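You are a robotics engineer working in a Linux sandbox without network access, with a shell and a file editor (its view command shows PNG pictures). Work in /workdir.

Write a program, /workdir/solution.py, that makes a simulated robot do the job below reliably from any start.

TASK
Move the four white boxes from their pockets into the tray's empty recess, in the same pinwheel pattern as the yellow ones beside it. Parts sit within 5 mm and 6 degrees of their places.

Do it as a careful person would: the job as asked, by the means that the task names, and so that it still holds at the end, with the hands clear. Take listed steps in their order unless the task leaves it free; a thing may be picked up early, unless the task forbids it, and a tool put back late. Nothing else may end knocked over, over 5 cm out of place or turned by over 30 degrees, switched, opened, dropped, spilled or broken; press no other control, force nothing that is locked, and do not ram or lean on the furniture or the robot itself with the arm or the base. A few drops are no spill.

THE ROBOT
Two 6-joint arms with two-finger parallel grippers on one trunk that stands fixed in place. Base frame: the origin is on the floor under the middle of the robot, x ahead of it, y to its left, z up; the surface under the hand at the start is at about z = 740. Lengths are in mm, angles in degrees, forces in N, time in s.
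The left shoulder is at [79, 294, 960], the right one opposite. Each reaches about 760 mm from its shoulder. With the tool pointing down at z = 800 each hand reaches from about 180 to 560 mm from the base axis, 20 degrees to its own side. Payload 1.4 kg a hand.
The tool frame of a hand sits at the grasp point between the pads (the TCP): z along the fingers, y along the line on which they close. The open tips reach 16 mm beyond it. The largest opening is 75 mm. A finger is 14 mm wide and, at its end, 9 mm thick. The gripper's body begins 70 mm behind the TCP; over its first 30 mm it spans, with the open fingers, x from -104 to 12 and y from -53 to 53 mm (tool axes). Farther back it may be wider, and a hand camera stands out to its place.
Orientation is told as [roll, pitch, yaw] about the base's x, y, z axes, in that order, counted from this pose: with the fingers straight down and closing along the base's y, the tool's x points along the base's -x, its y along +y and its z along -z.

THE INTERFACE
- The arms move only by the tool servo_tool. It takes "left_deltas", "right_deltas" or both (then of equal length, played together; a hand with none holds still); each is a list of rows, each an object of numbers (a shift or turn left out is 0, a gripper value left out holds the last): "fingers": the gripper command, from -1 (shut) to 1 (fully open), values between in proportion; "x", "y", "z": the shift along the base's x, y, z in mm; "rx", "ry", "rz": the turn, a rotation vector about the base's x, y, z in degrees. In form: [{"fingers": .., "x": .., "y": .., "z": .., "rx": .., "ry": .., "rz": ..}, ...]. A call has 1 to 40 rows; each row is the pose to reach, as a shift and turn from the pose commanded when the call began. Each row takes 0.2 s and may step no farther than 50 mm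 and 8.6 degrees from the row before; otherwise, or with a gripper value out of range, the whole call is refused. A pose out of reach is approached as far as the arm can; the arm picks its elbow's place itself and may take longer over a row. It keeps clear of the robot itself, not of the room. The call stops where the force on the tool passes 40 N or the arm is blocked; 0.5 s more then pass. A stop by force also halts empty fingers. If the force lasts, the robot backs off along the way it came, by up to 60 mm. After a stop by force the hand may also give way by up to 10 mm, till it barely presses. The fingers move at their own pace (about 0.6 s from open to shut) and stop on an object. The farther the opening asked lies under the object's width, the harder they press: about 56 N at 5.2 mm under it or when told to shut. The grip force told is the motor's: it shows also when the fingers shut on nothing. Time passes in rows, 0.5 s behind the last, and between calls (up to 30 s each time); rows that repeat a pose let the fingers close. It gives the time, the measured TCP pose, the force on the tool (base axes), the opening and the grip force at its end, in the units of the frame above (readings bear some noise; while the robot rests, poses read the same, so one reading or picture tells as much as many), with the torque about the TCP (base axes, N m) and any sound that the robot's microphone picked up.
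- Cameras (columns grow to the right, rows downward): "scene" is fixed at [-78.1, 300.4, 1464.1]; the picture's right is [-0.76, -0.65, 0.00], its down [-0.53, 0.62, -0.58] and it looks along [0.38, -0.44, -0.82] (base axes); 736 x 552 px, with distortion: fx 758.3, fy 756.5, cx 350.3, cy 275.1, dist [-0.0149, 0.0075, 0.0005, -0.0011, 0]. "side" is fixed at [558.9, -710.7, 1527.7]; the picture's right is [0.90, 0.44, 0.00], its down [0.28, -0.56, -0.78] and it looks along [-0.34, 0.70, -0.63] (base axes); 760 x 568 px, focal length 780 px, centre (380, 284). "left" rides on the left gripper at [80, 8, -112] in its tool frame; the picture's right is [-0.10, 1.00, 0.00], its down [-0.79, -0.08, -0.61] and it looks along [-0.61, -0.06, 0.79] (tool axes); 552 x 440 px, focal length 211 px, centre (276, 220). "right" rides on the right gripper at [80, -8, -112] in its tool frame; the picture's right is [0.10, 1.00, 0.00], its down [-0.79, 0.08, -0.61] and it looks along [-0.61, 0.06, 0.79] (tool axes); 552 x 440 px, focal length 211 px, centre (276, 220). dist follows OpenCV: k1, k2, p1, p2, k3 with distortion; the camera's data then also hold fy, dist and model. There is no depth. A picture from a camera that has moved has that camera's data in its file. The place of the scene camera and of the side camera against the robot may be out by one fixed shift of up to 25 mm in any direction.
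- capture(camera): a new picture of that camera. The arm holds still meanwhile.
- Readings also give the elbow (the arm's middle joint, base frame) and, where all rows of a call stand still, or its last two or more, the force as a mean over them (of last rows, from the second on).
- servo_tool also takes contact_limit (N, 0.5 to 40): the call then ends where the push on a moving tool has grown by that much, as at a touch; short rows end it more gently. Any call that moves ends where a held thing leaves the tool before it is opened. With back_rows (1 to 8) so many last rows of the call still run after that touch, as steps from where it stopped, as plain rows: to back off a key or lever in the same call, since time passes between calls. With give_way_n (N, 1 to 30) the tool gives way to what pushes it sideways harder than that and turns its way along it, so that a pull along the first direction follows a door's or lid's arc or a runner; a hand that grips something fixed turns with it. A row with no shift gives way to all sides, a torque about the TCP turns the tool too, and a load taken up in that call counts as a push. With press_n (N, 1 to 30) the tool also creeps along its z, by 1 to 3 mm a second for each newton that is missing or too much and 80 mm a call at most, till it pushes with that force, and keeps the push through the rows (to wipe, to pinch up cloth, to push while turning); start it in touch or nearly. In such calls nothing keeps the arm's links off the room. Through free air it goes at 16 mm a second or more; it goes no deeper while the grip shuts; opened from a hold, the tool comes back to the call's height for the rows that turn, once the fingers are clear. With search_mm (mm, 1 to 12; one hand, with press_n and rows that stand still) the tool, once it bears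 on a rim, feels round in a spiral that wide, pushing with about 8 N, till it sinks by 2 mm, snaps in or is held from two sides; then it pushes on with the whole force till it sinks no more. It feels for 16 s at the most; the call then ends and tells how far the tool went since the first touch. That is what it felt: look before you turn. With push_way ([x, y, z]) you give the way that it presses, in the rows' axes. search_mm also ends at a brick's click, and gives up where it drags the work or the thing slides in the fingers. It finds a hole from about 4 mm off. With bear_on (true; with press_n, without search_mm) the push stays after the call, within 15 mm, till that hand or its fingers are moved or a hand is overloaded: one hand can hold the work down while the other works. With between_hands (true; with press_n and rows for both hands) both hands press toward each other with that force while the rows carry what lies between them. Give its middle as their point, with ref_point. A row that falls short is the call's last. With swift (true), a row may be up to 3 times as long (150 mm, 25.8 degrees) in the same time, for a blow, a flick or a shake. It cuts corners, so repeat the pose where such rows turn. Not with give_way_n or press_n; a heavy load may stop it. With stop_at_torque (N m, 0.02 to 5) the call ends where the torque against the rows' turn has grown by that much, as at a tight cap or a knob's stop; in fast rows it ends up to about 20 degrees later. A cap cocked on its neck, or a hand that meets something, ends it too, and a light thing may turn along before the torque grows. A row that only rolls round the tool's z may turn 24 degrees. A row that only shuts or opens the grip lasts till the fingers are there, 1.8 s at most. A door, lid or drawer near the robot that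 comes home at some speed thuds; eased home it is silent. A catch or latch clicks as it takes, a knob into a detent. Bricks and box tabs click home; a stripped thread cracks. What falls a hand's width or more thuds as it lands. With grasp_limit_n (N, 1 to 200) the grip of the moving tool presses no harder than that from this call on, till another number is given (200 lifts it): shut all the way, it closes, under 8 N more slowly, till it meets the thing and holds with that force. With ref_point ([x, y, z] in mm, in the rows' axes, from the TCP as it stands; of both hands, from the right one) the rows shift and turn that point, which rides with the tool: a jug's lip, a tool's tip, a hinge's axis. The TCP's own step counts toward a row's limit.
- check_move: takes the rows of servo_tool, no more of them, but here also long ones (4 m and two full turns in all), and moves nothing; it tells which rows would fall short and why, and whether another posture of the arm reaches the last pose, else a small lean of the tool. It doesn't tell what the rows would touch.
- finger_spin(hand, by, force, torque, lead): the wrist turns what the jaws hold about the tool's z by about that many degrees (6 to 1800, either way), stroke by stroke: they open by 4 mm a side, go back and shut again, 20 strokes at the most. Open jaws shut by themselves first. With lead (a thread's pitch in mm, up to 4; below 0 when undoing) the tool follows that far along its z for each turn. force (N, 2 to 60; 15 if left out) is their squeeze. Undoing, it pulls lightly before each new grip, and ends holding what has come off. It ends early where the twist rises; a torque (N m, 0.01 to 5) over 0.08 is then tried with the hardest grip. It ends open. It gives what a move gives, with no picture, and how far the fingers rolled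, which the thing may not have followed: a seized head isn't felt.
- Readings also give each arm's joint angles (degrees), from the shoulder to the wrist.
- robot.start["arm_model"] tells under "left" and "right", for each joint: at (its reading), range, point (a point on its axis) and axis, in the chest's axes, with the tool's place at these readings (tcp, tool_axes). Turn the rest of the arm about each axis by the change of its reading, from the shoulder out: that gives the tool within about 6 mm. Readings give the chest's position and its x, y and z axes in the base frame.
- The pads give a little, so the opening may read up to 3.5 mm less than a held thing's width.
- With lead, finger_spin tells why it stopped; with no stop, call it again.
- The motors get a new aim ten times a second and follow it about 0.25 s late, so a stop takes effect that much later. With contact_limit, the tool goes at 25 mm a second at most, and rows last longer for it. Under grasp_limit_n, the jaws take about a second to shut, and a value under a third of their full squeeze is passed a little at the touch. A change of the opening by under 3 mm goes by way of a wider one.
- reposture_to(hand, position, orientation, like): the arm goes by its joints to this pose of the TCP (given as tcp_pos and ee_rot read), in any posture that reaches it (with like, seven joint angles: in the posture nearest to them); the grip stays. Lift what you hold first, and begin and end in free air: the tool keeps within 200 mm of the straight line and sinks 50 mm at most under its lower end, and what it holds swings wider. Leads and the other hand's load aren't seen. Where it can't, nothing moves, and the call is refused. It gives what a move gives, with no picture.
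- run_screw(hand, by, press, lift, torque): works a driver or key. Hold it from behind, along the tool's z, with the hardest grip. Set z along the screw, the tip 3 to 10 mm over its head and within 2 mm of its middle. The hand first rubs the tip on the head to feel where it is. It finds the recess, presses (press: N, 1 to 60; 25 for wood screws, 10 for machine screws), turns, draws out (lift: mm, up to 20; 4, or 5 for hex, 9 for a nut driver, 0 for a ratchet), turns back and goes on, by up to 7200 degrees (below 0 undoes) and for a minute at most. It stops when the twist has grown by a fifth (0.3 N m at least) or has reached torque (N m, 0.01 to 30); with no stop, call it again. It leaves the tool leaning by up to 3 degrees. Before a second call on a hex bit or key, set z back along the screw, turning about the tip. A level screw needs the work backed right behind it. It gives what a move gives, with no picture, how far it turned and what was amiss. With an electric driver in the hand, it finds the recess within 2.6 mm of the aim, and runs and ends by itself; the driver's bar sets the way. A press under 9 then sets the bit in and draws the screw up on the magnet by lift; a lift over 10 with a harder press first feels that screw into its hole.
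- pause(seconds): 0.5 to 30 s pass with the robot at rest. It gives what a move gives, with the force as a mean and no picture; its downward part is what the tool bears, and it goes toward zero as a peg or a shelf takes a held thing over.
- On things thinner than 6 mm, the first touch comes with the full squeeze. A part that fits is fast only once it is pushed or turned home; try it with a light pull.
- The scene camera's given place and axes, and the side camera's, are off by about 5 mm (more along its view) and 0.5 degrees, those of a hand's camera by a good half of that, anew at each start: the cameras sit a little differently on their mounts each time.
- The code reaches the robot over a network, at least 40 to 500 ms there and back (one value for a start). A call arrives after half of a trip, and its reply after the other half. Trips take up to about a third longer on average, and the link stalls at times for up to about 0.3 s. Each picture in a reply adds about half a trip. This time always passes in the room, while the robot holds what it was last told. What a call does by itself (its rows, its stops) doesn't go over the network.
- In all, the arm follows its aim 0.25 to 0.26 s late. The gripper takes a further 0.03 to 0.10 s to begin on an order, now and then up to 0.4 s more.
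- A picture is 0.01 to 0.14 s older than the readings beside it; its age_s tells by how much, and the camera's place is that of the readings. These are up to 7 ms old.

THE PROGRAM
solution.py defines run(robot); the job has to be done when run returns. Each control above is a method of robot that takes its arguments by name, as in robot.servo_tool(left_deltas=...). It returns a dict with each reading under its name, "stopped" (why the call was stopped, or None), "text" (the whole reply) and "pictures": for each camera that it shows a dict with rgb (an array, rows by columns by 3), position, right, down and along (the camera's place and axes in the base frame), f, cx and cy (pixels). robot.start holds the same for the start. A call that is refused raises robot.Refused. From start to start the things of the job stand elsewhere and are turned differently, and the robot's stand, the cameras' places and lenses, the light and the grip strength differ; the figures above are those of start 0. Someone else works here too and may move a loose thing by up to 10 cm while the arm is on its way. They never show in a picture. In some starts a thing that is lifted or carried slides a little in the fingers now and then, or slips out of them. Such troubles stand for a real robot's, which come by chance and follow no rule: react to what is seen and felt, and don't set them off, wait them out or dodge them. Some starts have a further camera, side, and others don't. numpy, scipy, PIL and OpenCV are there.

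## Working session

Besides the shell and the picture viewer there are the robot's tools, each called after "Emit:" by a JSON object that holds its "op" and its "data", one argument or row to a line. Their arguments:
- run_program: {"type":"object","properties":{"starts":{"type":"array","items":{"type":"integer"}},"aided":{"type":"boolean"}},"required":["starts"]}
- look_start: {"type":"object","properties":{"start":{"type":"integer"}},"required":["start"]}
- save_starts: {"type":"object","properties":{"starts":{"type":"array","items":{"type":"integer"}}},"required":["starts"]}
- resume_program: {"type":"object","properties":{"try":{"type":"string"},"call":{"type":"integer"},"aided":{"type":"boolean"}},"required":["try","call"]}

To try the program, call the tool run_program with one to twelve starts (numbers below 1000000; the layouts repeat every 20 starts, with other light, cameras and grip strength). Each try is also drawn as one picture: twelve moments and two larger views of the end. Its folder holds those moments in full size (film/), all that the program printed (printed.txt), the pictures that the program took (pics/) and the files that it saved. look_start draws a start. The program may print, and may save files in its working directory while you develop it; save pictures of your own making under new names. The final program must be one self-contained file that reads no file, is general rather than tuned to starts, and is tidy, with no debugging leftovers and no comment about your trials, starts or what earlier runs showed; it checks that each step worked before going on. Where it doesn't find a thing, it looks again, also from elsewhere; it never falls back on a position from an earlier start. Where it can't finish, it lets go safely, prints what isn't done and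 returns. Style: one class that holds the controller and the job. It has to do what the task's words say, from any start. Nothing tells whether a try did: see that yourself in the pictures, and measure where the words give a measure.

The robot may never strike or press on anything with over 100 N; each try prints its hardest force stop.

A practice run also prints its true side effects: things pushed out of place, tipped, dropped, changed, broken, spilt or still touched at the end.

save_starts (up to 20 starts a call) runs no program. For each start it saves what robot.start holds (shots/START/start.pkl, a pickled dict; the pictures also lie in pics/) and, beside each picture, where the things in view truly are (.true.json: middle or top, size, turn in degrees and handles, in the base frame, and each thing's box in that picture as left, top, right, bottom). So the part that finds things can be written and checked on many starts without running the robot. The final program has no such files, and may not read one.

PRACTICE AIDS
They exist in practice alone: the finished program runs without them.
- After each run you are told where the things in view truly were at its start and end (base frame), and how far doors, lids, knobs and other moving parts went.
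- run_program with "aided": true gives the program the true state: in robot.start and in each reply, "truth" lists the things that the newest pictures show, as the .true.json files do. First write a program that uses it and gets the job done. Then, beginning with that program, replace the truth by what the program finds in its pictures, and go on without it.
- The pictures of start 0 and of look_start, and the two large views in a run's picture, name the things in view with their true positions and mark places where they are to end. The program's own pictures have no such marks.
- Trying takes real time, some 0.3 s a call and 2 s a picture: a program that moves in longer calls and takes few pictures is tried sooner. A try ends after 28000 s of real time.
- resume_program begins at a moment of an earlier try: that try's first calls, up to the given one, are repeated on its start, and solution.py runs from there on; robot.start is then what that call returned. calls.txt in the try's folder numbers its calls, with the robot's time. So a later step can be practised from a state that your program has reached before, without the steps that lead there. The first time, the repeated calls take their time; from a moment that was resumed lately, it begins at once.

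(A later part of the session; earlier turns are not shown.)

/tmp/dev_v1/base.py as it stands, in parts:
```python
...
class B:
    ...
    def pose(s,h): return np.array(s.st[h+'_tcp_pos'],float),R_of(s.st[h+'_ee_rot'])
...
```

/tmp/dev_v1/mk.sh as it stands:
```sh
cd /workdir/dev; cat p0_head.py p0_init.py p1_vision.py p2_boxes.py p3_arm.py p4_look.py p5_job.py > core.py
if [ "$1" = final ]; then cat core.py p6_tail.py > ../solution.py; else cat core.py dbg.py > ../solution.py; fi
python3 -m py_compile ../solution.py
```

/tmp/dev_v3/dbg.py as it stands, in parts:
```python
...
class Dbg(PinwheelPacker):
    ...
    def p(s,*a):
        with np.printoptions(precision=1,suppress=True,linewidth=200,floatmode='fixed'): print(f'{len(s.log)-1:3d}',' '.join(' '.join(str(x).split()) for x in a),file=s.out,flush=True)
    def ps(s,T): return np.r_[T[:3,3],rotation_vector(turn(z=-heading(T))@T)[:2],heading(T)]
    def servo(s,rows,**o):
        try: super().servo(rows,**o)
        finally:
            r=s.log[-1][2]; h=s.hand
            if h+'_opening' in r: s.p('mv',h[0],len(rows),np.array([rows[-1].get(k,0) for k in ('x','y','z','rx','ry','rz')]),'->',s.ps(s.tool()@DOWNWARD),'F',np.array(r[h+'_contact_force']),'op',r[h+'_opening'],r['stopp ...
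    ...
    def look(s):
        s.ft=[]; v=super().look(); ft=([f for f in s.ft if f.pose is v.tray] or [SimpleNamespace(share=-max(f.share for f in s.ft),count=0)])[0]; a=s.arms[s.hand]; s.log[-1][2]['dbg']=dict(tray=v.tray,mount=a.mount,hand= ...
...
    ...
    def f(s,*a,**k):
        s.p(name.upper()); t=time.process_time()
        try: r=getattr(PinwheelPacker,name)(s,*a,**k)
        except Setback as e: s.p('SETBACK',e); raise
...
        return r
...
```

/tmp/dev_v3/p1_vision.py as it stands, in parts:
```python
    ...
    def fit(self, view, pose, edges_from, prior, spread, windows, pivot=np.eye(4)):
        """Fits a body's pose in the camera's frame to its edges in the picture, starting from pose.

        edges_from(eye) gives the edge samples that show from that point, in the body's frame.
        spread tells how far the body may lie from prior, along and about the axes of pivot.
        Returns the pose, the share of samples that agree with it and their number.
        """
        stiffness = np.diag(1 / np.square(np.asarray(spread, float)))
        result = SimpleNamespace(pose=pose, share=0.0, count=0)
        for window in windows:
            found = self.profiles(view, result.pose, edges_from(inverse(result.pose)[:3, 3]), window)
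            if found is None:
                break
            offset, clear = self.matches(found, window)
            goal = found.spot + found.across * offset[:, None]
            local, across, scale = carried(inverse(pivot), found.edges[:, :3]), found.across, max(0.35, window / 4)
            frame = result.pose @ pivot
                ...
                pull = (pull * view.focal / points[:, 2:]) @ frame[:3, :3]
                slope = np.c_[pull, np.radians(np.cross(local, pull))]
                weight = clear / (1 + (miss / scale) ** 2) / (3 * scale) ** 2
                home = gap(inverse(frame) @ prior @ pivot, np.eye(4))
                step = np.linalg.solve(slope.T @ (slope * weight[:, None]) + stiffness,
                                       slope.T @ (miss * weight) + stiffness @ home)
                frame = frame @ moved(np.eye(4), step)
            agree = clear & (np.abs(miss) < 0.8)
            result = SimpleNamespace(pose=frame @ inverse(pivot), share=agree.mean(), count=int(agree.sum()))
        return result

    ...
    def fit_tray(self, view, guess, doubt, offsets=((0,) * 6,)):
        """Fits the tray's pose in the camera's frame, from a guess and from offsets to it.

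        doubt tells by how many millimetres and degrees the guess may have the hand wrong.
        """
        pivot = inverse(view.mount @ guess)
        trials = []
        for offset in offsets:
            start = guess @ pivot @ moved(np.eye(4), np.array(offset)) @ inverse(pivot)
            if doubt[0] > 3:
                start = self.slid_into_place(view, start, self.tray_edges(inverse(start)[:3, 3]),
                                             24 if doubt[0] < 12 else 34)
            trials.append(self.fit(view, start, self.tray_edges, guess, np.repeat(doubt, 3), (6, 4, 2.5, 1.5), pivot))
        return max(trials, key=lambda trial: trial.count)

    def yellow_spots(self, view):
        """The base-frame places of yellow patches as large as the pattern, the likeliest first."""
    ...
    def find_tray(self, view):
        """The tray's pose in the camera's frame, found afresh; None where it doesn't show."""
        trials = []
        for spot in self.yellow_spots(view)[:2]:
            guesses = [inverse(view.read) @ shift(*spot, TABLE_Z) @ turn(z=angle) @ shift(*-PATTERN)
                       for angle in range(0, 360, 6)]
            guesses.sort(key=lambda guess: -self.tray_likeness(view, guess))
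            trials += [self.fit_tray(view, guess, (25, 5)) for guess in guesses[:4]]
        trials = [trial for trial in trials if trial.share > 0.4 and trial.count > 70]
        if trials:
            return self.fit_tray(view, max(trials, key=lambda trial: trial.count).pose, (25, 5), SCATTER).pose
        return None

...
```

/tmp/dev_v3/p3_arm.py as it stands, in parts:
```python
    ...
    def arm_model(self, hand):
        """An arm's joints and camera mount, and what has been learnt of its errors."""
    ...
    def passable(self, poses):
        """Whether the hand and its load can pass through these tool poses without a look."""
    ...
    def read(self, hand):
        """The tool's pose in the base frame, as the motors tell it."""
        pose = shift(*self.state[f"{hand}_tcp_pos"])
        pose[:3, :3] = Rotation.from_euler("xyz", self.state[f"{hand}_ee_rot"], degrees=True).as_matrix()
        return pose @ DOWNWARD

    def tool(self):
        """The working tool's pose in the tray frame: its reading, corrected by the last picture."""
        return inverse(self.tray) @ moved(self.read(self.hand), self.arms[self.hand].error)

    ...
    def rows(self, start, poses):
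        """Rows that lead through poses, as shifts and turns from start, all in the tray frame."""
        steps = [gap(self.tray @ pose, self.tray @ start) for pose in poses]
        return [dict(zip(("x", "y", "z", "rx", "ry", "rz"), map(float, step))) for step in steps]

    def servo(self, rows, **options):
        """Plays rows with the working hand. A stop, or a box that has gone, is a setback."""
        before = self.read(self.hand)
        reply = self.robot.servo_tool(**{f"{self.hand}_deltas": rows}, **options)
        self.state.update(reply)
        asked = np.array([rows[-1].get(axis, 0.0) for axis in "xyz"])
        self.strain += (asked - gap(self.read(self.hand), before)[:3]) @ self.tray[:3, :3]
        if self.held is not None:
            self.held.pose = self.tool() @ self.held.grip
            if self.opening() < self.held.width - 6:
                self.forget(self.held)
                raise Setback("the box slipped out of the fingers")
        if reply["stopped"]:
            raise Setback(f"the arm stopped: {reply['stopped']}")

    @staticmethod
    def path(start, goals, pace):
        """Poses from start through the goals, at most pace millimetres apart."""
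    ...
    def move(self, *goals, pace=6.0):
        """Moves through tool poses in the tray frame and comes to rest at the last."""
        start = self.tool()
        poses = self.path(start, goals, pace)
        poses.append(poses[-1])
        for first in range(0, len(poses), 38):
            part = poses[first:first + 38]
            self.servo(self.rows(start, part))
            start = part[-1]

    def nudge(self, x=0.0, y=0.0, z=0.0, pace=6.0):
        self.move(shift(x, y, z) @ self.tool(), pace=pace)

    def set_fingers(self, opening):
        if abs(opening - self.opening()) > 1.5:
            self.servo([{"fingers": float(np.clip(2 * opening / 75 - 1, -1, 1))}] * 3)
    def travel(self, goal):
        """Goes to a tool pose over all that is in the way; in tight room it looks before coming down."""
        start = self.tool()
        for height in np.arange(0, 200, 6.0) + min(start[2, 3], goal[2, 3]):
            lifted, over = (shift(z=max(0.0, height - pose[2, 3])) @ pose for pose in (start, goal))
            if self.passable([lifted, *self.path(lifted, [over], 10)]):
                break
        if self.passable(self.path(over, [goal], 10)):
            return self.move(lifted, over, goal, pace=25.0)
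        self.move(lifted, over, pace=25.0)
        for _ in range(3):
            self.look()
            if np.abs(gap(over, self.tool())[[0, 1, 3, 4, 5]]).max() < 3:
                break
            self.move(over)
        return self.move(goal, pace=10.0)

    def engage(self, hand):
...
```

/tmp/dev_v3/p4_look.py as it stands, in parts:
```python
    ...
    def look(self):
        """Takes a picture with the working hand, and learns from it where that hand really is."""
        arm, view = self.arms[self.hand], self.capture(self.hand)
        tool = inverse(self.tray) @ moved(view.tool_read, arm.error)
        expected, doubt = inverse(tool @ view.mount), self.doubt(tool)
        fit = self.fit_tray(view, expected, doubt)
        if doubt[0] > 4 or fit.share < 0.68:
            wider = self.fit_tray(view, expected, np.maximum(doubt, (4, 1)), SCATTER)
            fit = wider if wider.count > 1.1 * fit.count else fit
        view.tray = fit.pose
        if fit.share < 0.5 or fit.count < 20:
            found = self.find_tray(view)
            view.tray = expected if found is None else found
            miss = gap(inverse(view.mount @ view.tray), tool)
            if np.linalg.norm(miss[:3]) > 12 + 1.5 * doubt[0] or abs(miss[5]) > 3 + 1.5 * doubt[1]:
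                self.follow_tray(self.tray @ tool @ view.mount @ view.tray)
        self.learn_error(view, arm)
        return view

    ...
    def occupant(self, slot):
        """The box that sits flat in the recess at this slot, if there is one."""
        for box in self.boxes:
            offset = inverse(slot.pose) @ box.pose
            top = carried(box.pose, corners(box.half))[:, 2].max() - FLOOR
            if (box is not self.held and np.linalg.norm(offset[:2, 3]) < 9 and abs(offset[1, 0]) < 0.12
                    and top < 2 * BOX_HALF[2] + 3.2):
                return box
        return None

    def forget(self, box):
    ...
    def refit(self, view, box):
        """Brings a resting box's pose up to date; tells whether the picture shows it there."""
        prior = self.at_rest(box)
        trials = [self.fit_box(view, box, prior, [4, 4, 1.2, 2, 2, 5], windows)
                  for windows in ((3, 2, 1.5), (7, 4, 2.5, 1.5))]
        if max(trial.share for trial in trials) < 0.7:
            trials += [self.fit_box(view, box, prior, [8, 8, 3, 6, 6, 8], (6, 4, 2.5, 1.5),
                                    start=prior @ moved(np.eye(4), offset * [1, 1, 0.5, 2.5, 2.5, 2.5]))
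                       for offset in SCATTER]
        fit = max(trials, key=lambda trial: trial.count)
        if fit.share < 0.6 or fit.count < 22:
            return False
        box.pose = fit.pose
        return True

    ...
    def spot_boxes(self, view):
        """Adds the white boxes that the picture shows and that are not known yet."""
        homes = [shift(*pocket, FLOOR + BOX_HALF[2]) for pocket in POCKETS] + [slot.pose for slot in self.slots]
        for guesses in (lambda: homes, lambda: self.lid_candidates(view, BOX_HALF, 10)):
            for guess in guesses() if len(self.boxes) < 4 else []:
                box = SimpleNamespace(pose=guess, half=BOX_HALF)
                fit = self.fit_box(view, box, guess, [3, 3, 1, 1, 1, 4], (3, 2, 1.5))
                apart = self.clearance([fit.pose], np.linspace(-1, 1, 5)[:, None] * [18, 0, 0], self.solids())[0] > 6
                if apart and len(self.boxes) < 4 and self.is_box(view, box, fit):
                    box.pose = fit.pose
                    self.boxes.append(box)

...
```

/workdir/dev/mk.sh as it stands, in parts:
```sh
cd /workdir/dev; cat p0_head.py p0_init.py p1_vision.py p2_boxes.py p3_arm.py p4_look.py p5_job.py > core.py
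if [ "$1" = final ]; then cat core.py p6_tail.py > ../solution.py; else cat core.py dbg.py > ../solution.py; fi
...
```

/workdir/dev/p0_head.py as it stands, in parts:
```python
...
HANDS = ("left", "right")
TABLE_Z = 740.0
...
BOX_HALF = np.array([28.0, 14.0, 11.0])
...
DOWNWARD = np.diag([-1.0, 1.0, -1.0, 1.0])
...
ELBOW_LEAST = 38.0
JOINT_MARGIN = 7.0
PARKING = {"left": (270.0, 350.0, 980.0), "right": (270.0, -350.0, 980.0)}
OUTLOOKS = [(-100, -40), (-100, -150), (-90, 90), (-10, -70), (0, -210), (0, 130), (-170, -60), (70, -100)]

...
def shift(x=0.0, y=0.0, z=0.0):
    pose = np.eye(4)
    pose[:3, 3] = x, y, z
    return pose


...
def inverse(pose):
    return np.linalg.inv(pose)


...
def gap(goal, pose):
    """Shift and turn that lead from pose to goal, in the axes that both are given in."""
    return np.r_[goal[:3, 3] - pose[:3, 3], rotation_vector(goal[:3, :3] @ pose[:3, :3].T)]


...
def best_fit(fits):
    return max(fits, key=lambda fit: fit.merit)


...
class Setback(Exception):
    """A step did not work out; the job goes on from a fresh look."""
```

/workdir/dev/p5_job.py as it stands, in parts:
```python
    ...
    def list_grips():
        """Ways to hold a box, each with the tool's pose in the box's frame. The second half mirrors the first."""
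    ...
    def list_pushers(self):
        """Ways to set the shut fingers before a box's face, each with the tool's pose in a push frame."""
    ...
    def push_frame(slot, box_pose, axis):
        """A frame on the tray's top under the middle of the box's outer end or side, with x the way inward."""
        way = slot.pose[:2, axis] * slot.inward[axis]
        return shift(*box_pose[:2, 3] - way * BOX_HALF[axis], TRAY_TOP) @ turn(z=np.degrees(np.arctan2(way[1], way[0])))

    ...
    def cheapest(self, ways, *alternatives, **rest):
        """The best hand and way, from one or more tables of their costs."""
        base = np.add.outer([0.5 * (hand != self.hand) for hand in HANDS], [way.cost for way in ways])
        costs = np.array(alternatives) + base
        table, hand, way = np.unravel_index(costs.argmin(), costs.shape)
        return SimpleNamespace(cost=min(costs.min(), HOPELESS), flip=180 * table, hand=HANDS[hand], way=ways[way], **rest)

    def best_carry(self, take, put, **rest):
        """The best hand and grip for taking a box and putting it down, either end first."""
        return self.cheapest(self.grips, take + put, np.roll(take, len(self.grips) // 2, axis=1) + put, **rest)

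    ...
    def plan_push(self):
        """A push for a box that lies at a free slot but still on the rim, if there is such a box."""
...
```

```bash
cd /workdir/dev && cat p5_job.py && echo ------- && cat p6_tail.py && echo ------ && cat dbg.py && echo ----- && cat t5.py
```

```text
    # ---- Planning

    @staticmethod
    def list_grips():
        """Ways to hold a box, each with the tool's pose in the box's frame. The second half mirrors the first."""
        outline = np.vstack([np.linspace(start, end, 40) for start, end in (
            ([7, 0, -20], [7, 0, FINGER_END]), ([-8, 0, FINGER_END], FINGER_BACK[1]), FINGER_BACK[1:3])])
        result = []
        for angle, lean in product(range(0, 360, 90), range(-20, 45, 5)):
            leaning = turn(y=-lean) @ DOWNWARD
            x, _, z = carried(leaning, outline).T
            touching = x[z < z.min() + GRIP_DEPTH]
            middle = min((touching.min() + touching.max()) / 2, touching.min() + 14)
            seat = shift(-middle, 0, BOX_HALF[2] - GRIP_DEPTH - z.min()) @ leaning
            width = 2 * BOX_HALF[1 - angle // 90 % 2]
            for offset in (0,) if angle % 180 else (0, -8, 8, -14.3, 14.3):
                result.append(SimpleNamespace(pose=turn(z=angle) @ shift(x=offset) @ seat, width=width,
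                                              opening=width + GRIP_PLAY,
                                              cost=0.06 * abs(lean - 15) + 0.35 * abs(offset)))
        return result

    def list_pushers(self):
        """Ways to set the shut fingers before a box's face, each with the tool's pose in a push frame."""
        result = []
        for angle, lean in product(range(0, 360, 90), range(0, 45, 5)):
            pose = turn(z=angle) @ turn(y=-lean) @ DOWNWARD
            points = carried(pose, self.hand_points(0))
            low = points[points[:, 2] < points[:, 2].min() + 2 * BOX_HALF[2] - PUSH_HEIGHT]
            pose[:3, 3] = [-PUSH_GAP - low[:, 0].max(), -(low[:, 1].min() + low[:, 1].max()) / 2,
                           PUSH_HEIGHT - low[:, 2].min()]
            result.append(SimpleNamespace(pose=pose, opening=0, cost=0.06 * abs(lean - 15) + 1.5 * (angle % 180 == 0)))
        return result

    @staticmethod
    def push_frame(slot, box_pose, axis):
        """A frame on the tray's top under the middle of the box's outer end or side, with x the way inward."""
        way = slot.pose[:2, axis] * slot.inward[axis]
        return shift(*box_pose[:2, 3] - way * BOX_HALF[axis], TRAY_TOP) @ turn(z=np.degrees(np.arctan2(way[1], way[0])))

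    def room_costs(self, ways, frame, solids, wanted=6.0):
        """What each of the ways to set the hand in this frame costs, for want of room from the solids."""
        poses = np.array([frame @ way.pose for way in ways])
        openings = np.array([way.opening for way in ways])
        room = np.zeros(len(ways))
        for opening in set(openings):
            room[openings == opening] = self.clearance(poses[openings == opening], self.hand_points(opening), solids)
        return np.where(room > 1, 10 * np.maximum(0, 1 - room / wanted) ** 2, np.inf)

    def hand_costs(self, ways, frame, solids):
        """What each of the ways costs either hand, by the room, the arm's reach and earlier failures."""
        floors = [(shift(z=TRAY_TOP / 2 - 3), np.r_[TRAY_HALF, TRAY_TOP / 2]), (shift(z=-53), np.array([900, 900, 50]))]
        room = self.room_costs(ways, frame, solids + floors) + 2 * self.room_costs(ways, frame, [self.beam()], 20)
        free = np.isfinite(room)
        costs = np.tile(room, (len(HANDS), 1))
        poses = np.array([frame @ way.pose for way in ways])[free]
        failures = [sum(np.abs(gap(pose, failed)).max() < 8 for failed in self.failed_poses) for pose in poses]
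        for row, hand in zip(costs, HANDS) if free.any() else ():
            spare = self.reach(hand, np.vstack([poses, shift(z=40) @ poses])).reshape(2, -1).min(0)
            row[free] += np.where(spare > 0, 0.004 * np.maximum(0, 25 - spare) ** 2, np.inf) + 2.0 * np.array(failures)
        return costs

    def cheapest(self, ways, *alternatives, **rest):
        """The best hand and way, from one or more tables of their costs."""
        base = np.add.outer([0.5 * (hand != self.hand) for hand in HANDS], [way.cost for way in ways])
        costs = np.array(alternatives) + base
        table, hand, way = np.unravel_index(costs.argmin(), costs.shape)
        return SimpleNamespace(cost=min(costs.min(), HOPELESS), flip=180 * table, hand=HANDS[hand], way=ways[way], **rest)

    def best_carry(self, take, put, **rest):
        """The best hand and grip for taking a box and putting it down, either end first."""
        return self.cheapest(self.grips, take + put, np.roll(take, len(self.grips) // 2, axis=1) + put, **rest)

    def best_push(self, slot, box_pose, axis, solids):
        costs = self.hand_costs(self.pushers, self.push_frame(slot, box_pose, axis), solids)
        return self.cheapest(self.pushers, costs, slot=slot, axis=axis)

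    def obstructs(self, box, pose):
        """Whether the box lies where another one at this pose, or on its way down to it, would be."""
        points = np.vstack([sole(BOX_HALF) + [0, 0, z] for z in (4, 18, 32)])
        return self.clearance([pose], points, [(box.pose, box.half)])[0] < 7

    def placings(self, slot, fixed, slots):
        """The two ways into a slot: straight in, or set back on the rim to be pushed home.

        Each has its costs by hand and grip, and what each of the other slots adds to them once it is filled.
        """
        for back in (0.0, SET_BACK):
            goal = slot.pose @ shift(-back * slot.inward[0], 0, TRAY_TOP - FLOOR if back else 0)
            costs = self.hand_costs(self.grips, goal, fixed)
            if back:
                costs += 0.5 + self.best_push(slot, goal, 0, fixed).cost
            beside = [0 if other is slot else self.room_costs(self.grips, goal, [(other.pose, BOX_HALF)])
                      for other in slots]
            yield SimpleNamespace(goal=goal, back=back, costs=costs, beside=beside)

    def plan(self):
        """The next box to carry, with hand, grip and goal, such that the later ones stay easy."""
        slots = [slot for slot in self.slots if self.occupant(slot) is None]
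        boxes = self.unplaced()
        if not slots or not boxes:
            raise Setback("no further box is to be seen" if slots else "the yellow pattern is not to be seen")
        fixed = self.fixtures() + [(slot.pose, BOX_HALF) for slot in self.slots if self.occupant(slot)]
        takes = [self.hand_costs(self.grips, self.at_rest(box), self.solids(without=box)) for box in boxes]
        placings = [list(self.placings(slot, fixed, slots)) for slot in slots]

        @cache
        def later(taken, filled):
            """The least cost of what remains once these boxes have filled these slots."""
            steps = [min(min(self.best_carry(takes[b], put.costs + sum(put.beside[j] for j in filled)).cost
                             for put in placings[k]), 2 * DETOUR) + later(taken | {b}, filled | {k})
                     for b, k in product(set(range(len(boxes))) - taken, set(range(len(slots))) - filled)]
            return min(steps, default=0.0)

        options = []
        for (b, box), (k, slot) in product(enumerate(boxes), enumerate(slots)):
            for put in placings[k]:
                near = [other for other in boxes if other is not box and np.linalg.norm(gap(other.pose, put.goal)[:2]) < 130]
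                costs = put.costs + self.room_costs(self.grips, put.goal, [(other.pose, other.half) for other in near])
                costs += HOPELESS * any(self.obstructs(other, put.goal) for other in near)
                options.append(self.best_carry(takes[b], costs, box=box, goal=put.goal, slot=slot, back=put.back,
                                               take=takes[b], put=put.costs, later=later(frozenset([b]), frozenset([k]))))
        best = min(options, key=lambda option: option.cost + option.later)
        if best.cost > DETOUR:
            best = min([best, *self.detours(options)], key=lambda option: option.cost + option.later)
        if best.cost >= HOPELESS:
            raise Setback("no way to take a box to a free place")
        return best

    def free_stages(self, box):
        """Poses on the flat of the tray at which this box can be put down for a while."""
        poses = [shift(*place, TRAY_TOP + BOX_HALF[2]) @ turn(z=90) for place in STAGES]
        return [pose for pose in poses if not any(self.obstructs(other, pose) for other in self.boxes if other is not box)]

    def detours(self, options):
        """Moves that first put a box down on the tray: out of the recess, or to take it with a better grip."""
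        for box in self.unplaced():
            onward = [option for option in options if option.box is box]
            in_recess = any(self.obstructs(box, slot.pose) for slot in self.slots)
            for stage in self.free_stages(box):
                there = self.hand_costs(self.grips, stage, self.solids(without=box))
                option = self.best_carry(onward[0].take, there, box=box, goal=stage, slot=None)
                option.later = min(self.best_carry(there, then.put).cost + then.later for then in onward)
                option.cost += DETOUR / 2 if in_recess else DETOUR
                yield option

    def plan_push(self):
        """A push for a box that lies at a free slot but still on the rim, if there is such a box."""
        for box, slot in product(self.unplaced(), self.slots):
            offset = inverse(slot.pose) @ box.pose
            along, across = offset[:2, 3] * slot.inward
            if (self.occupant(slot) is None and -SET_BACK - 12 < along < 6 and -12 < across < 6
                    and abs(offset[1, 0]) < 0.2 and offset[2, 3] < 9 and box.pushes < 3):
                axis = int(across < -3.5 or abs(offset[2, 1]) > 0.1)
                option = self.best_push(slot, box.pose, axis, self.solids(without=box))
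                if option.cost < 2 * DETOUR:
                    option.box = box
                    return option
        return None

    # ---- Picking

    def aim(self, box, goal_now, height, tolerance, tries):
        """Brings the hand to this height over a pose that goal_now() gives by what is seen of the box."""
        for attempt in range(tries + 1):
            if not self.refit(self.look(), box):
                self.forget(box)
                raise Setback("the box is not where it was")
            goal = shift(z=height) @ goal_now()
            miss = gap(goal, self.tool())
            within = np.abs(miss) < tolerance
            if within.all() or attempt == tries:
                return miss
            self.move(shift(z=-miss[2] * within[2]) @ goal)

    def come_down(self, box, goal_now, depth, tolerance):
        """Brings the fingers over their place at a box, then down beside it by depth."""
        self.travel(shift(z=depth + 25) @ goal_now())
        miss = self.aim(box, goal_now, depth + 8, [2.5, 2.5, 6, 2, 2, 2], 5)
        if np.abs(miss[[0, 1, 3, 4, 5]]).max() > 4.5:
            raise Setback("the hand did not get over the box")
        if np.abs(self.aim(box, goal_now, 0, [tolerance] * 6, 5)).max() > 2 * tolerance:
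            raise Setback("the fingers did not get down beside the box")

    def pick(self, option):
        def gripping():
            rest = self.at_rest(box)
            return shift(*box.pose[:3, 3] - rest[:3, 3]) @ rest @ grip.pose

        box, grip = option.box, option.way
        box.pose = box.pose @ turn(z=option.flip)
        self.engage(option.hand)
        self.set_fingers(grip.opening)
        self.come_down(box, gripping, GRIP_DEPTH, 1.8)
        self.set_fingers(0)
        if abs(self.opening() - grip.width + 1) > 3.5:
            raise Setback("the fingers did not close on the box")
        self.refit(self.look(), box)
        box.width, box.origin, box.pushes = grip.width, self.at_rest(box), 0
        box.grip = box.first_grip = self.squared(inverse(self.tool()) @ box.pose)
        self.held = box
        self.nudge(z=20)

    @staticmethod
    def squared(grip):
        """A box's pose in the tool frame, set square between the pads."""
        axis = grip[:3, np.abs(grip[1, :3]).argmax()]
        return moved(grip, np.r_[0, 0, 0, np.degrees(np.cross(axis * np.sign(axis[1]), [0, 1, 0]))])

    # ---- Placing

    def watch_held(self):
        """Looks, and gives the held box's pose in the tray frame, also where it has slid or swung."""
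        view = self.look()
        box, tool = self.held, self.tool()
        prior = tool @ box.first_grip
        across = np.cross(tool[:3, 1], [0, 0, 1])
        frame = shift(*prior[:3, 3])
        frame[:3, :3] = Rotation.from_matrix(np.c_[across, tool[:3, 1], np.cross(across, tool[:3, 1])]).as_matrix()
        pivot = inverse(prior) @ frame
        fit = best_fit(self.fit_box(view, box, prior, [0.8, 1, 6, 0.4, 3, 0.4], (3, 2, 1.5), pivot, start)
                       for start in [tool @ box.grip, *(shift(z=-drop) @ prior for drop in (0, 4, 8))])
        if fit.share < 0.75:
            swung = [shift(z=-drop) @ tool @ shift(z=10) @ turn(y=angle) @ shift(z=-10) @ box.first_grip
                     for drop, angle in product((0, 4, 8), range(-60, 61, 10))]
            wide = best_fit(self.fit_box(view, box, start, [2, 1, 3, 0.4, 6, 0.4], (4, 2.5, 1.5), pivot)
                            for start in swung)
            fit = wide if wide.merit > 1.25 * fit.merit and wide.share > 0.75 else fit
        if fit.share > 0.55:
            box.grip = inverse(tool) @ fit.pose
        box.pose = tool @ box.grip
        return box.pose

    def free_travel(self, slot):
        """How far the box may lie inward of its place, along and across, before it meets a neighbour."""
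        result = np.full(2, np.inf)
        for box in filter(None, map(self.occupant, self.slots)):
            points = carried(inverse(slot.pose) @ box.pose, corners(box.half))[:, :2] * slot.inward
            apart = points.min(0) - BOX_HALF[:2]
            if apart.min() < -12:
                result[apart.argmax()] = min(result[apart.argmax()], apart.max())
        return result

    def measure(self, slot):
        """By a new look: the held box's way inward of its slot, its height and twist, and the push on it."""
        offset = inverse(slot.pose) @ self.watch_held()
        if np.linalg.norm(gap(self.held.grip, self.held.first_grip)[3:]) > 9:
            raise Setback("the box has turned in the fingers")
        return SimpleNamespace(inward=offset[:2, 3] * slot.inward, height=offset[2, 3],
                               twist=np.abs(rotation_vector(offset)).max(),
                               pushed=(self.strain @ slot.pose[:3, :2]) * slot.inward)

    def place(self, slot, back):
        """Lowers the box just outside its neighbours, slides it up against them and sets it down.

        With back, it is left that far out along its length, with its outer end on the rim.
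        """
        def tool_at(inward, height):
            return slot.pose @ shift(*inward * slot.inward, height) @ inverse(self.held.grip)

        def step(inward, height):
            self.move(tool_at(inward, height))
            return self.measure(slot)

        free = self.free_travel(slot)
        bounded = np.isfinite(free) & [not back, True]
        target, floor = (np.array([-back, 2.0]), TRAY_TOP - FLOOR) if back else (np.full(2, 4.0), 0.0)
        outside = np.where(bounded, free - 5, target)
        self.travel(tool_at(outside, 40))
        now = self.measure(slot)
        for attempt in range(3):
            if attempt:
                self.nudge(z=6 - self.strain[2])
                now = self.measure(slot)
            if now.height > 18:
                for _ in range(6):
                    if np.abs(now.inward - outside).max() < 2.5 and now.twist < 1.5 and now.height < 36:
                        break
                    now = step(outside, np.clip(now.height - 3, 27, 30))
                for _ in range(2):
                    if now.height > 15:
                        now = step(outside, 10)
            for _ in range(6):
                against = (now.inward > 5) | (now.pushed > 6 + 2 * attempt) & (now.inward > -3)
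                done = np.where(bounded, against, np.abs(now.inward - target) < 2.5)
                if now.height > 18 or (done.all() and now.twist < 1.5):
                    break
                further = np.where(done, now.inward, np.maximum(now.inward + 4, 6))
                now = step(np.where(bounded, further, target), min(now.height, 11))
            for _ in range(3):
                if now.height > 18 or now.height < floor + 1 or self.strain[2] < -12:
                    break
                now = step(np.where(bounded, now.inward, target), floor - 2.5)
            if now.height < floor + 2.5:
                break
        if now.height > floor + 7:
            raise Setback("the box does not go down into its place")
        for _ in range(2):
            if not back and now.height < 2.5 and (now.inward[~bounded] > 0).any():
                now = step(np.where(bounded, now.inward, -3.5), now.height)
        self.release()

    def set_down(self, goal):
        """Puts the held box down on the flat, at a pose in the tray frame."""
        def hanging():
            return carried(box.pose, corners(box.half))[:, 2].min() - goal[2, 3] + box.half[2]

        def tool_at(height):
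            pose = goal @ inverse(box.first_grip)
            pose[2, 3] = self.tool()[2, 3] + height - hanging()
            return pose

        box = self.held
        self.travel(tool_at(36))
        for height in (26, 8, -2, -2, None):
            self.watch_held()
            if height is None or hanging() < 1.5 or self.strain[2] < -12:
                break
            self.move(tool_at(height))
        self.release()

    def release(self):
        """Takes the strain out of the arm, lets go and rises clear of the boxes."""
        slack = np.clip(self.strain, [-2, -2, -8], [2, 2, 8])
        if np.abs(self.strain - slack).max() > 1:
            self.nudge(*slack - self.strain)
        box, self.held = self.held, None
        self.set_fingers(box.width + GRIP_PLAY)
        self.rise_and_review(box)

    def rise_and_review(self, box):
        """Lifts the fingers off a box, and sees how it and those in the recess lie now."""
        self.nudge(z=34)
        view = self.look()
        if not self.refit(view, box):
            self.forget(box)
        for other in filter(None, map(self.occupant, self.slots)):
            if other is not box:
                self.refit(view, other)

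    def push_home(self, option):
        """Slides a box off the rim into its slot with the shut fingers."""
        box, slot, axis = option.box, option.slot, option.axis
        box.pushes += 1
        self.engage(option.hand)
        self.set_fingers(0)
        self.come_down(box, lambda: self.push_frame(slot, box.pose, axis) @ option.way.pose,
                       2 * BOX_HALF[2] - PUSH_HEIGHT, 2.5)
        home = self.push_frame(slot, slot.pose, axis)
        way = home[:3, 0]
        self.strain[:] = 0
        for beyond in (5, 9, 13) if np.isfinite(self.free_travel(slot)[axis]) else (5,):
            self.move(home @ shift(x=PUSH_GAP + beyond) @ option.way.pose, pace=4.0)
            box.pose = slot.pose
            self.look()
            if self.strain @ way > 6:
                break
        self.nudge(*-way * (max(0, self.strain @ way) + 6))
        self.rise_and_review(box)

    # ---- The job

    def set_aside(self):
        """Puts the held box down where the hand has most room, or back where it came from."""
        box = self.held
        goals = [stage @ turn(z=flip) for stage in self.free_stages(box) for flip in (0, 180)] + [box.origin]
        tools = [goal @ inverse(box.first_grip) for goal in goals]
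        room = self.clearance(tools, self.hand_points(box.width + GRIP_PLAY), self.solids(without=box))
        room = np.where(self.reach(self.hand, tools) > 0, room, 0)
        room[-1] = 2
        self.set_down(goals[room.argmax()])

    def let_go(self):
        """Opens the fingers a little where they are, and rises."""
        if self.held is not None:
            self.forget(self.held)
        if self.state[f"{self.hand}_grip_force"] > 5:
            self.set_fingers(min(75, self.opening() + GRIP_PLAY))
        self.nudge(z=max(5, 70 - self.tool()[2, 3]) - min(0, self.strain[2]))

    def recover(self):
        """Gets the hand empty and clear after a setback."""
        for attempt in range(4) if self.hand else ():
            try:
                return self.set_aside() if self.held is not None and attempt < 2 else self.let_go()
            except (Setback, self.robot.Refused) as setback:
                print(f"While getting clear: {setback}")
        return None

    def carry(self, option):
        """Makes a planned move. A pose at which it goes wrong is less welcome from then on."""
        pose = self.at_rest(option.box) @ turn(z=option.flip)
        try:
            self.pick(option)
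            pose = option.goal
            if option.slot:
                self.place(option.slot, option.back)
            else:
                self.set_down(option.goal)
        except Setback:
            self.failed_poses.append(pose @ option.way.pose)
            raise

    def pack(self):
        """Moves boxes until a last look shows all four in their places; tells whether it came to that."""
        self.locate_tray()
        self.engage(HANDS[int(carried(self.tray, [*RECESS, 0])[1] < -30)])
        for _ in range(24):
            try:
                self.survey()
                if self.slots and all(self.occupant(slot) for slot in self.slots):
                    if self.inspect():
                        return True
                elif push := self.plan_push():
                    self.push_home(push)
                else:
                    self.carry(self.plan())
            except (Setback, self.robot.Refused) as setback:
                print(f"Setback: {setback}")
                self.recover()
        return False

    def run(self):
        try:
            if self.pack():
                print("Done: the four white boxes sit in the recess.")
            else:
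                missing = sum(self.occupant(slot) is None for slot in self.slots) if self.slots else 4
                print(f"Not done: {missing} of the four places in the recess are not seen to be filled.")
            self.park()
        except (Setback, self.robot.Refused) as setback:
            print(f"Stopped: {setback}")
-------
def run(robot):
    PinwheelPacker(robot).run()
------
import pickle, time, traceback
class Rec:
    def __init__(s,r,log): s._r=r; s._log=log; s.start=r.start; s.Refused=r.Refused; log.append(('start',{},dict(r.start)))
    def __getattr__(s,n):
        f=getattr(s._r,n)
        def g(**kw):
            r=f(**kw); s._log.append((n,kw,dict(r))); return r
        return g
class Dbg(PinwheelPacker):
    def __init__(s,robot):
        s.log=[]; s.out=open('trace.txt','w'); s.ft=[]; s.fits=[]; super().__init__(Rec(robot,s.log))
    def p(s,*a):
        with np.printoptions(precision=1,suppress=True,linewidth=200,floatmode='fixed'): print(f'{len(s.log)-1:3d}',' '.join(' '.join(str(x).split()) for x in a),file=s.out,flush=True)
    def ps(s,T): return np.r_[T[:3,3],rotation_vector(turn(z=-heading(T))@T)[:2],heading(T)]
    def servo(s,rows,**o):
        try: super().servo(rows,**o)
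        finally:
            r=s.log[-1][2]; h=s.hand
            if h+'_opening' in r: s.p('mv',h[0],len(rows),np.array([rows[-1].get(k,0) for k in ('x','y','z','rx','ry','rz')]),'->',s.ps(s.tool()@DOWNWARD),'F',np.array(r[h+'_contact_force']),'op',r[h+'_opening'],r['stopped'] or '','t',r['clock'])
    def fit_tray(s,*a):
        r=super().fit_tray(*a); s.ft.append(r); return r
    def look(s):
        s.ft=[]; v=super().look(); ft=([f for f in s.ft if f.pose is v.tray] or [SimpleNamespace(share=-max(f.share for f in s.ft),count=0)])[0]; a=s.arms[s.hand]; s.log[-1][2]['dbg']=dict(tray=v.tray,mount=a.mount,hand=s.hand,opening=s.opening(),boxes=[(b.pose.copy(),b.half,b is s.held) for b in s.boxes],base=s.tray,anchor=s.held and s.held.first_grip)
        s.p('look',f'{ft.share:.2f}',ft.count,'tool',s.ps(s.tool()@DOWNWARD),'err',a.error); s.fits=[]; s.ft=[]; return v
    def fit_box(s,view,box,*a,**k):
        r=super().fit_box(view,box,*a,**k); s.fits.append(r); return r
    def tell(s,box,tag,*more):
        r=([f for f in s.fits if f.pose is box.pose] or s.fits[-1:])[0]
        s.log[-1][2].setdefault('fits',[]).append(((box.pose.copy(),r.share,r.count),box.half,box is s.held))
        tr=s.log[-1][2].get('truth'); e=''
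        if tr:
            t0=[t for t in s.robot.start['truth'] if t['name']=='pallet tray'][0]['centre']; W=[(np.array(t['centre'])-[t0[0],t0[1],740],t) for t in tr if t['name']=='pallet box']
            if W: w,t=min(W,key=lambda w:np.linalg.norm(w[0]-box.pose[:3,3])); e=f"true {w.astype(int)} {t['yaw']} {t['tilt']}"
        s.p('  '+tag,s.ps(box.pose),f'{r.share:.2f}',r.count,*more,e)
    def refit(s,view,box):
        r=super().refit(view,box); s.tell(box,'box' if r else 'NOBOX'); return r
    def watch_held(s):
        r=super().watch_held(); s.fits.sort(key=lambda f:f.count); s.tell(s.held,'held',gap(r,s.tool()@s.held.first_grip),'strain',s.strain); return r
    def spot_boxes(s,view):
        n=len(s.boxes); super().spot_boxes(view)
        for b in s.boxes[n:]: s.tell(b,'new')
def _wrap(name):
    def f(s,*a,**k):
        s.p(name.upper()); t=time.process_time()
        try: r=getattr(PinwheelPacker,name)(s,*a,**k)
        except Setback as e: s.p('SETBACK',e); raise
        if name=='plan' and r: s.p('plan',r.hand,'box',s.ps(r.box.pose),'slot' if r.slot else 'STAGE',s.ps(r.goal),'grip',s.ps(r.grip.pose@DOWNWARD),r.grip.width,round(r.cost,1),f'{time.process_time()-t:.1f}s')
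        return r
    setattr(Dbg,name,f)
for n in ('survey','plan','pick','place','release','inspect','set_aside','set_down','let_go','recover','follow_tray'):
    if hasattr(PinwheelPacker,n): _wrap(n)
def run(robot):
    d=Dbg(robot)
    try: d.run()
    except Exception: traceback.print_exc(); d.p(traceback.format_exc())
    finally: pickle.dump(d.log,open('log.pkl','wb'))
-----
import pickle,glob,json,time,sys
from core import *
np.set_printoptions(precision=1,suppress=True,linewidth=200)
def ps(T): return np.r_[T[:3,3],rotation_vector(turn(z=-heading(T))@T)[:2],heading(T)]
def setup(s):
    st=pickle.load(open(f'/workdir/shots/{s}/start.pkl','rb'))
    th=[t for f in glob.glob(f'/workdir/shots/{s}/pics/*.true.json') for t in json.load(open(f))['things']]
    tr=np.array([t for t in th if t['name']=='pallet tray'][0]['centre']); tr[2]=740
    W=np.unique([np.r_[np.array(t['centre'])-tr,t['yaw']+90] for t in th if t['name']=='pallet box' and not(t['centre'][0]>tr[0] and t['centre'][1]>tr[1])],axis=0)
    P=PinwheelPacker(SimpleNamespace(start=st)); P.tray=shift(*tr)
    P.boxes=[SimpleNamespace(pose=shift(*w[:3])@turn(z=w[3]),half=BOX_HALF,key=object()) for w in W]
    side=1; place=shift(*SLOT_OFFSET*[-1,side],18)
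    P.slots=[SimpleNamespace(pose=shift(*RECESS)@turn(z=a*side)@place,inward=np.array([1,-side])) for a in (90,0,270,180)]
    P.hand=HANDS[int(tr[1]-64<-30)]
    return P,tr
if __name__=='__main__':
  for s in map(int,sys.argv[1:]):
    P,tr=setup(s); print('==',s,tr)
    while not all(P.occupant(x) for x in P.slots):
        t=time.time()
        try: o=P.plan()
        except Setback as e: print(e); break
        g=ps(o.grip.pose@DOWNWARD); a=ps(o.box.pose@turn(z=o.flip)@o.grip.pose@DOWNWARD); b=ps(o.goal@o.grip.pose@DOWNWARD)
        print(f'  {o.hand:5s} {"" if o.slot else "STAGE"} box {o.box.pose[:2,3]} {heading(o.box.pose):.0f} w{o.grip.width:.0f} lean {-g[4]:.0f} yaw {a[5]:.0f}->{b[5]:.0f} cost {o.cost:.1f} {time.time()-t:.1f}s')
        o.box.pose=o.goal; P.hand=o.hand
```

```bash
cd /workdir/dev && cat > p0_init.py <<'EOF'
class PinwheelPacker:
    def __init__(self, robot):
        self.robot = robot
        self.state = dict(robot.start)
        self.arms = {hand: self.arm_model(hand) for hand in HANDS}
        self.grips = self.list_grips()
        self.pushers = self.list_pushers()
        self.hand = None
        self.tray = shift(400, 0, TABLE_Z)
        self.slots = []
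        self.boxes = []
        self.lost_at = None
        self.held = None
        self.strain = np.zeros(3)
        self.failed_poses = []

EOF
cat > /tmp/pt.py <<'EOF'
def sub(f,a,b,n=1):
    s=open('/workdir/dev/'+f).read()
    assert s.count(a)==n, (f,a,s.count(a))
    open('/workdir/dev/'+f,'w').write(s.replace(a,b))
EOF
cat > /tmp/patch1.py <<'EOF'
import sys; sys.path.insert(0,'/tmp')
from pt import sub
sub('p0_head.py',"JOINT_MARGIN = 7.0\n","JOINT_MARGIN = 7.0\nSTRAIN_LIMIT = 28.0\n")
sub('p1_vision.py',"result = SimpleNamespace(pose=pose, share=0.0, count=0)","result = SimpleNamespace(pose=pose, share=0.0, count=0, merit=0.0)")
sub('p1_vision.py',"result = SimpleNamespace(pose=frame @ inverse(pivot), share=agree.mean(), count=int(agree.sum()))",
"result = SimpleNamespace(pose=frame @ inverse(pivot), share=agree.mean(), count=int(agree.sum()),\n                                     merit=agree.mean() * agree.sum())")
sub('p1_vision.py',"Returns the pose, the share of samples that agree with it and their number.","Returns the pose, the share of samples that agree with it, their number, and the product of both.")
sub('p1_vision.py',"        return max(trials, key=lambda trial: trial.count)\n\n    def yellow","        return best_fit(trials)\n\n    def yellow")
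sub('p1_vision.py',"max(trials, key=lambda trial: trial.count).pose","best_fit(trials).pose")
sub('p4_look.py',"fit = max(trials, key=lambda trial: trial.count)","fit = best_fit(trials)")
sub('p4_look.py',"wider.count > 1.1 * fit.count","wider.merit > 1.2 * fit.merit")
sub('p4_look.py',"box = SimpleNamespace(pose=guess, half=BOX_HALF)","box = SimpleNamespace(pose=guess, half=BOX_HALF, pushes=0)")
sub('p4_look.py',"""                    and top < 2 * BOX_HALF[2] + 3.2):
                return box
        return None
""","""                    and abs(offset[2, 0]) < 0.06 and abs(offset[2, 1]) < 0.1 and top < 2 * BOX_HALF[2] + 3.2):
                return box
        return None

    def unplaced(self):
        placed = [self.occupant(slot) for slot in self.slots]
        return [box for box in self.boxes if not any(box is other for other in placed)]
""")
sub('p3_arm.py',"""        if self.held is not None:
            self.held.pose = self.tool() @ self.held.grip
""","""        if reply["stopped"]:
            self.strain[:] = 0
        if self.held is not None:
            self.held.pose = self.tool() @ self.held.grip
""")
sub('p3_arm.py',"""            self.servo(self.rows(start, part))
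            start = part[-1]
""","""            self.servo(self.rows(start, part))
            start = part[-1]
        if np.linalg.norm(self.strain) > STRAIN_LIMIT:
            relief = np.maximum(-self.strain, [-np.inf, -np.inf, 0])
            self.servo(self.rows(start, self.path(start, [shift(*relief) @ start], 10)))
            self.strain[:] = 0
            raise Setback("the hand is held up")
""")
sub('p3_arm.py',"""        if self.passable(self.path(over, [goal], 10)):
            return self.move(lifted, over, goal, pace=25.0)
        self.move(lifted, over, pace=25.0)
        for _ in range(3):
            self.look()
            if np.abs(gap(over, self.tool())[[0, 1, 3, 4, 5]]).max() < 3:
                break
            self.move(over)
        return self.move(goal, pace=10.0)
""","""        self.strain[:] = 0
        if self.passable(self.path(over, [goal], 10)):
            self.move(lifted, over, goal, pace=25.0)
        else:
            self.move(lifted, over, pace=25.0)
            for _ in range(3):
                self.look()
                if np.abs(gap(over, self.tool())[[0, 1, 3, 4, 5]]).max() < 3:
                    break
                self.move(over)
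            self.move(goal, pace=10.0)
        self.strain[:] = 0
""")
sub('dbg.py',"s.ps(r.grip.pose@DOWNWARD),r.grip.width,round(r.cost,1),","s.ps(r.way.pose@DOWNWARD),r.way.width,'back',getattr(r,'back',None),round(r.cost,1),round(r.later,1),")
sub('dbg.py',"        return r\n    setattr","        if name=='plan_push' and r: s.p('push',r.hand,'axis',r.axis,'box',s.ps(r.box.pose),'way',s.ps(r.way.pose@DOWNWARD),round(r.cost,1))\n        return r\n    setattr")
sub('dbg.py',"s.p(name.upper()); t=","name=='plan_push' or s.p(name.upper()); t=")
sub('dbg.py',"'recover','follow_tray')","'recover','follow_tray','push_home','plan_push')")
sub('dbg.py',"s.fits.sort(key=lambda f:f.count)","s.fits.sort(key=lambda f:f.merit)")
sub('t5.py',"half=BOX_HALF,key=object()","half=BOX_HALF,key=object(),pushes=0")
sub('t5.py',"o.grip.","o.way.",4)
sub('t5.py',"cost {o.cost:.1f} ","back {getattr(o,\"back\",0)} cost {o.cost:.1f} later {o.later:.1f} ")
sub('t5.py',"o.box.pose=o.goal; P.hand=o.hand","""o.box.pose=o.goal; P.hand=o.hand
        q=P.plan_push()
        if q:
            g=ps(q.way.pose@DOWNWARD); a=ps(P.push_frame(q.slot,q.box.pose,q.axis)@q.way.pose@DOWNWARD)
            print(f'     push {q.hand} axis {q.axis} lean {-g[4]:.0f} yaw {a[5]:.0f} rel {g[5]:.0f} cost {q.cost:.1f}'); q.box.pose=q.slot.pose; P.hand=q.hand""")
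EOF
python3 /tmp/patch1.py; sh mk.sh; export OMP_NUM_THREADS=1 OPENBLAS_NUM_THREADS=1; nproc; time python3 t5.py 0 2 4 6 9 12 16 17 18
```

```text
1
== 0 [377. 110. 740.]Traceback (most recent call last):
  File "/workdir/dev/t5.py", line 21, in <module>
    try: o=P.plan()
           ~~~~~~^^
  File "/workdir/dev/core.py", line 1042, in plan
    options.append(self.best_carry(takes[b], costs, box=box, goal=put.goal, slot=slot, back=put.back,
                   ~~~~~~~~~~~~~~~^^^^^^^^^^^^^^^^^^^^^^^^^^^^^^^^^^^^^^^^^^^^^^^^^^^^^^^^^^^^^^^^^^^
                                   take=takes[b], put=put.costs, later=later(frozenset([b]), frozenset([k]))))
                                   ^^^^^^^^^^^^^^^^^^^^^^^^^^^^^^^^^^^^^^^^^^^^^^^^^^^^^^^^^^^^^^^^^^^^^^^^^^
TypeError: PinwheelPacker.best_carry() got multiple values for argument 'take'

real	0m9.558s
user	0m9.416s
sys	0m0.125s
```

```bash
cd /workdir/dev && python3 - <<'EOF'
import sys; sys.path.insert(0,'/tmp')
from pt import sub
sub('p5_job.py',"def best_carry(self, take, put, **rest):","def best_carry(self, taking, putting, **rest):")
sub('p5_job.py',"self.cheapest(self.grips, take + put, np.roll(take, len(self.grips) // 2, axis=1) + put, **rest)","self.cheapest(self.grips, taking + putting, np.roll(taking, len(self.grips) // 2, axis=1) + putting, **rest)")
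EOF
sh mk.sh; export OMP_NUM_THREADS=1 OPENBLAS_NUM_THREADS=1; time python3 t5.py 0 2 4 6 9 12 16 17 18
```

```text
== 0 [377. 110. 740.]
  left   box [ -80. -198.] -26 w56 lean 15 yaw -116->-0 back 0.0 cost 0.0 later 1.1 8.2s
  left   box [-72. -52.] 0 w56 lean 15 yaw -90->-90 back 0.0 cost 0.0 later 1.1 5.9s
  left   box [-72.   0.] 0 w56 lean 15 yaw -90->-0 back 0.0 cost 0.0 later 1.1 3.6s
  left   box [-72.  52.] 0 w56 lean 15 yaw -90->-90 back 21.0 cost 1.1 later 0.0 1.5s
     push left axis 0 lean 15 yaw -90 rel -90 cost 0.0
== 2 [377.  60. 740.]
  left   box [ -99. -208.] -116 w28 lean 15 yaw -116->-90 back 0.0 cost 0.0 later 4.9 7.5s
  left   box [-72.   0.] 0 w56 lean 15 yaw -90->-90 back 0.0 cost 0.3 later 4.6 4.9s
  left   box [-72.  52.] 0 w56 lean 15 yaw -90->-0 back 0.0 cost 0.0 later 4.6 3.1s
  left   box [-158.  -24.] 93 w56 lean -10 yaw 3->-90 back 21.0 cost 4.6 later 0.0 1.5s
     push left axis 0 lean 15 yaw -90 rel -90 cost 0.0
== 4 [477. -40. 740.]
  right  box [ -72. -104.] 0 w56 lean 25 yaw 90->-0 back 0.0 cost 0.6 later 2.0 8.2s
  right  box [-72. -52.] 0 w56 lean 25 yaw 90->90 back 0.0 cost 0.9 later 1.1 5.4s
  right  box [-72.   0.] 0 w56 lean 15 yaw 90->-0 back 0.0 cost 0.0 later 1.1 3.2s
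  right  box [-72.  52.] 0 w56 lean 15 yaw 90->90 back 21.0 cost 1.1 later 0.0 1.5s
     push right axis 0 lean 15 yaw 90 rel 90 cost 0.0
== 6 [527. -40. 740.]
  right  box [-143.  -81.] -91 w56 lean 35 yaw -1->-0 back 0.0 cost 1.3 later 9.2 7.9s
  right  box [-72. -52.] 0 w28 lean 25 yaw 0->0 back 0.0 cost 0.9 later 8.4 5.7s
  right  box [-72.   0.] 0 w28 lean 30 yaw 0->90 back 0.0 cost 1.4 later 6.9 3.3s
  right  box [-72.  52.] 0 w28 lean 25 yaw -0->-0 back 0.0 cost 6.4 later 0.0 1.4s
== 9 [377. -90. 740.]
  right  box [-72. -52.] 0 w56 lean 15 yaw 90->-0 back 0.0 cost 0.0 later 5.6 7.5s
  right  box [-150. -101.] -123 w56 lean -10 yaw -33->90 back 0.0 cost 2.8 later 2.8 4.8s
  right  box [-72.   0.] 0 w56 lean 15 yaw 90->-0 back 0.0 cost 0.0 later 2.8 2.8s
  right  box [-150.   81.] 84 w56 lean -10 yaw -6->90 back 21.0 cost 2.8 later 0.0 1.2s
     push right axis 0 lean 15 yaw 90 rel 90 cost 0.0
== 12 [477. 110. 740.]
  left   box [-72.   0.] 0 w56 lean 30 yaw -90->-0 back 0.0 cost 0.9 later 3.8 8.9s
  left   box [-72.  52.] 0 w56 lean 40 yaw -90->-90 back 0.0 cost 2.2 later 1.5 5.6s
  left   box [-146.  -45.] -111 w56 lean 20 yaw -21->-0 back 0.0 cost 0.4 later 1.1 3.0s
  left   box [-148. -128.] -96 w56 lean 15 yaw -6->-90 back 21.0 cost 1.1 later 0.0 1.3s
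     push left axis 0 lean 15 yaw -90 rel -90 cost 0.0
== 16 [427. 110. 740.]
  left   box [-154. -111.] -81 w28 lean 15 yaw -81->-90 back 0.0 cost 1.8 later 1.9 7.8s
  left   box [-72.   0.] 0 w28 lean 20 yaw -0->-0 back 0.0 cost 0.3 later 1.6 5.4s
  left   box [-72.  52.] 0 w28 lean 20 yaw 0->-90 back 0.0 cost 0.4 later 1.1 3.3s
  left   box [-126. -186.] 142 w56 lean 15 yaw -128->-90 back 21.0 cost 1.1 later 0.0 1.4s
     push left axis 0 lean 15 yaw -90 rel -90 cost 0.0
== 17 [377.  60. 740.]
  left   box [ -72. -104.] 0 w56 lean 15 yaw -90->-0 back 0.0 cost 0.0 later 1.4 9.0s
  left   box [-72. -52.] 0 w56 lean 20 yaw -90->-90 back 0.0 cost 0.3 later 1.1 6.3s
  left   box [-72.   0.] 0 w56 lean 15 yaw -90->-0 back 0.0 cost 0.0 later 1.1 3.5s
  left   box [-72.  52.] 0 w56 lean 15 yaw -90->-90 back 21.0 cost 1.1 later 0.0 1.5s
     push left axis 0 lean 15 yaw -90 rel -90 cost 0.0
== 18 [477. -40. 740.]
  right  box [-72.   0.] 0 w56 lean 25 yaw 90->-0 back 0.0 cost 0.6 later 3.6 7.7s
  right  box [-150. -154.] 64 w56 lean 20 yaw -26->90 back 0.0 cost 1.0 later 2.6 4.8s
  right  box [-142.  -74.] 87 w56 lean 15 yaw -3->-0 back 0.0 cost 0.0 later 1.1 3.0s
  right  box [-72.  52.] 0 w56 lean 15 yaw 90->90 back 21.0 cost 1.1 later 0.0 1.5s
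     push right axis 0 lean 15 yaw 90 rel 90 cost 0.0
real	2m47.032s
user	2m46.090s
sys	0m0.675s
```

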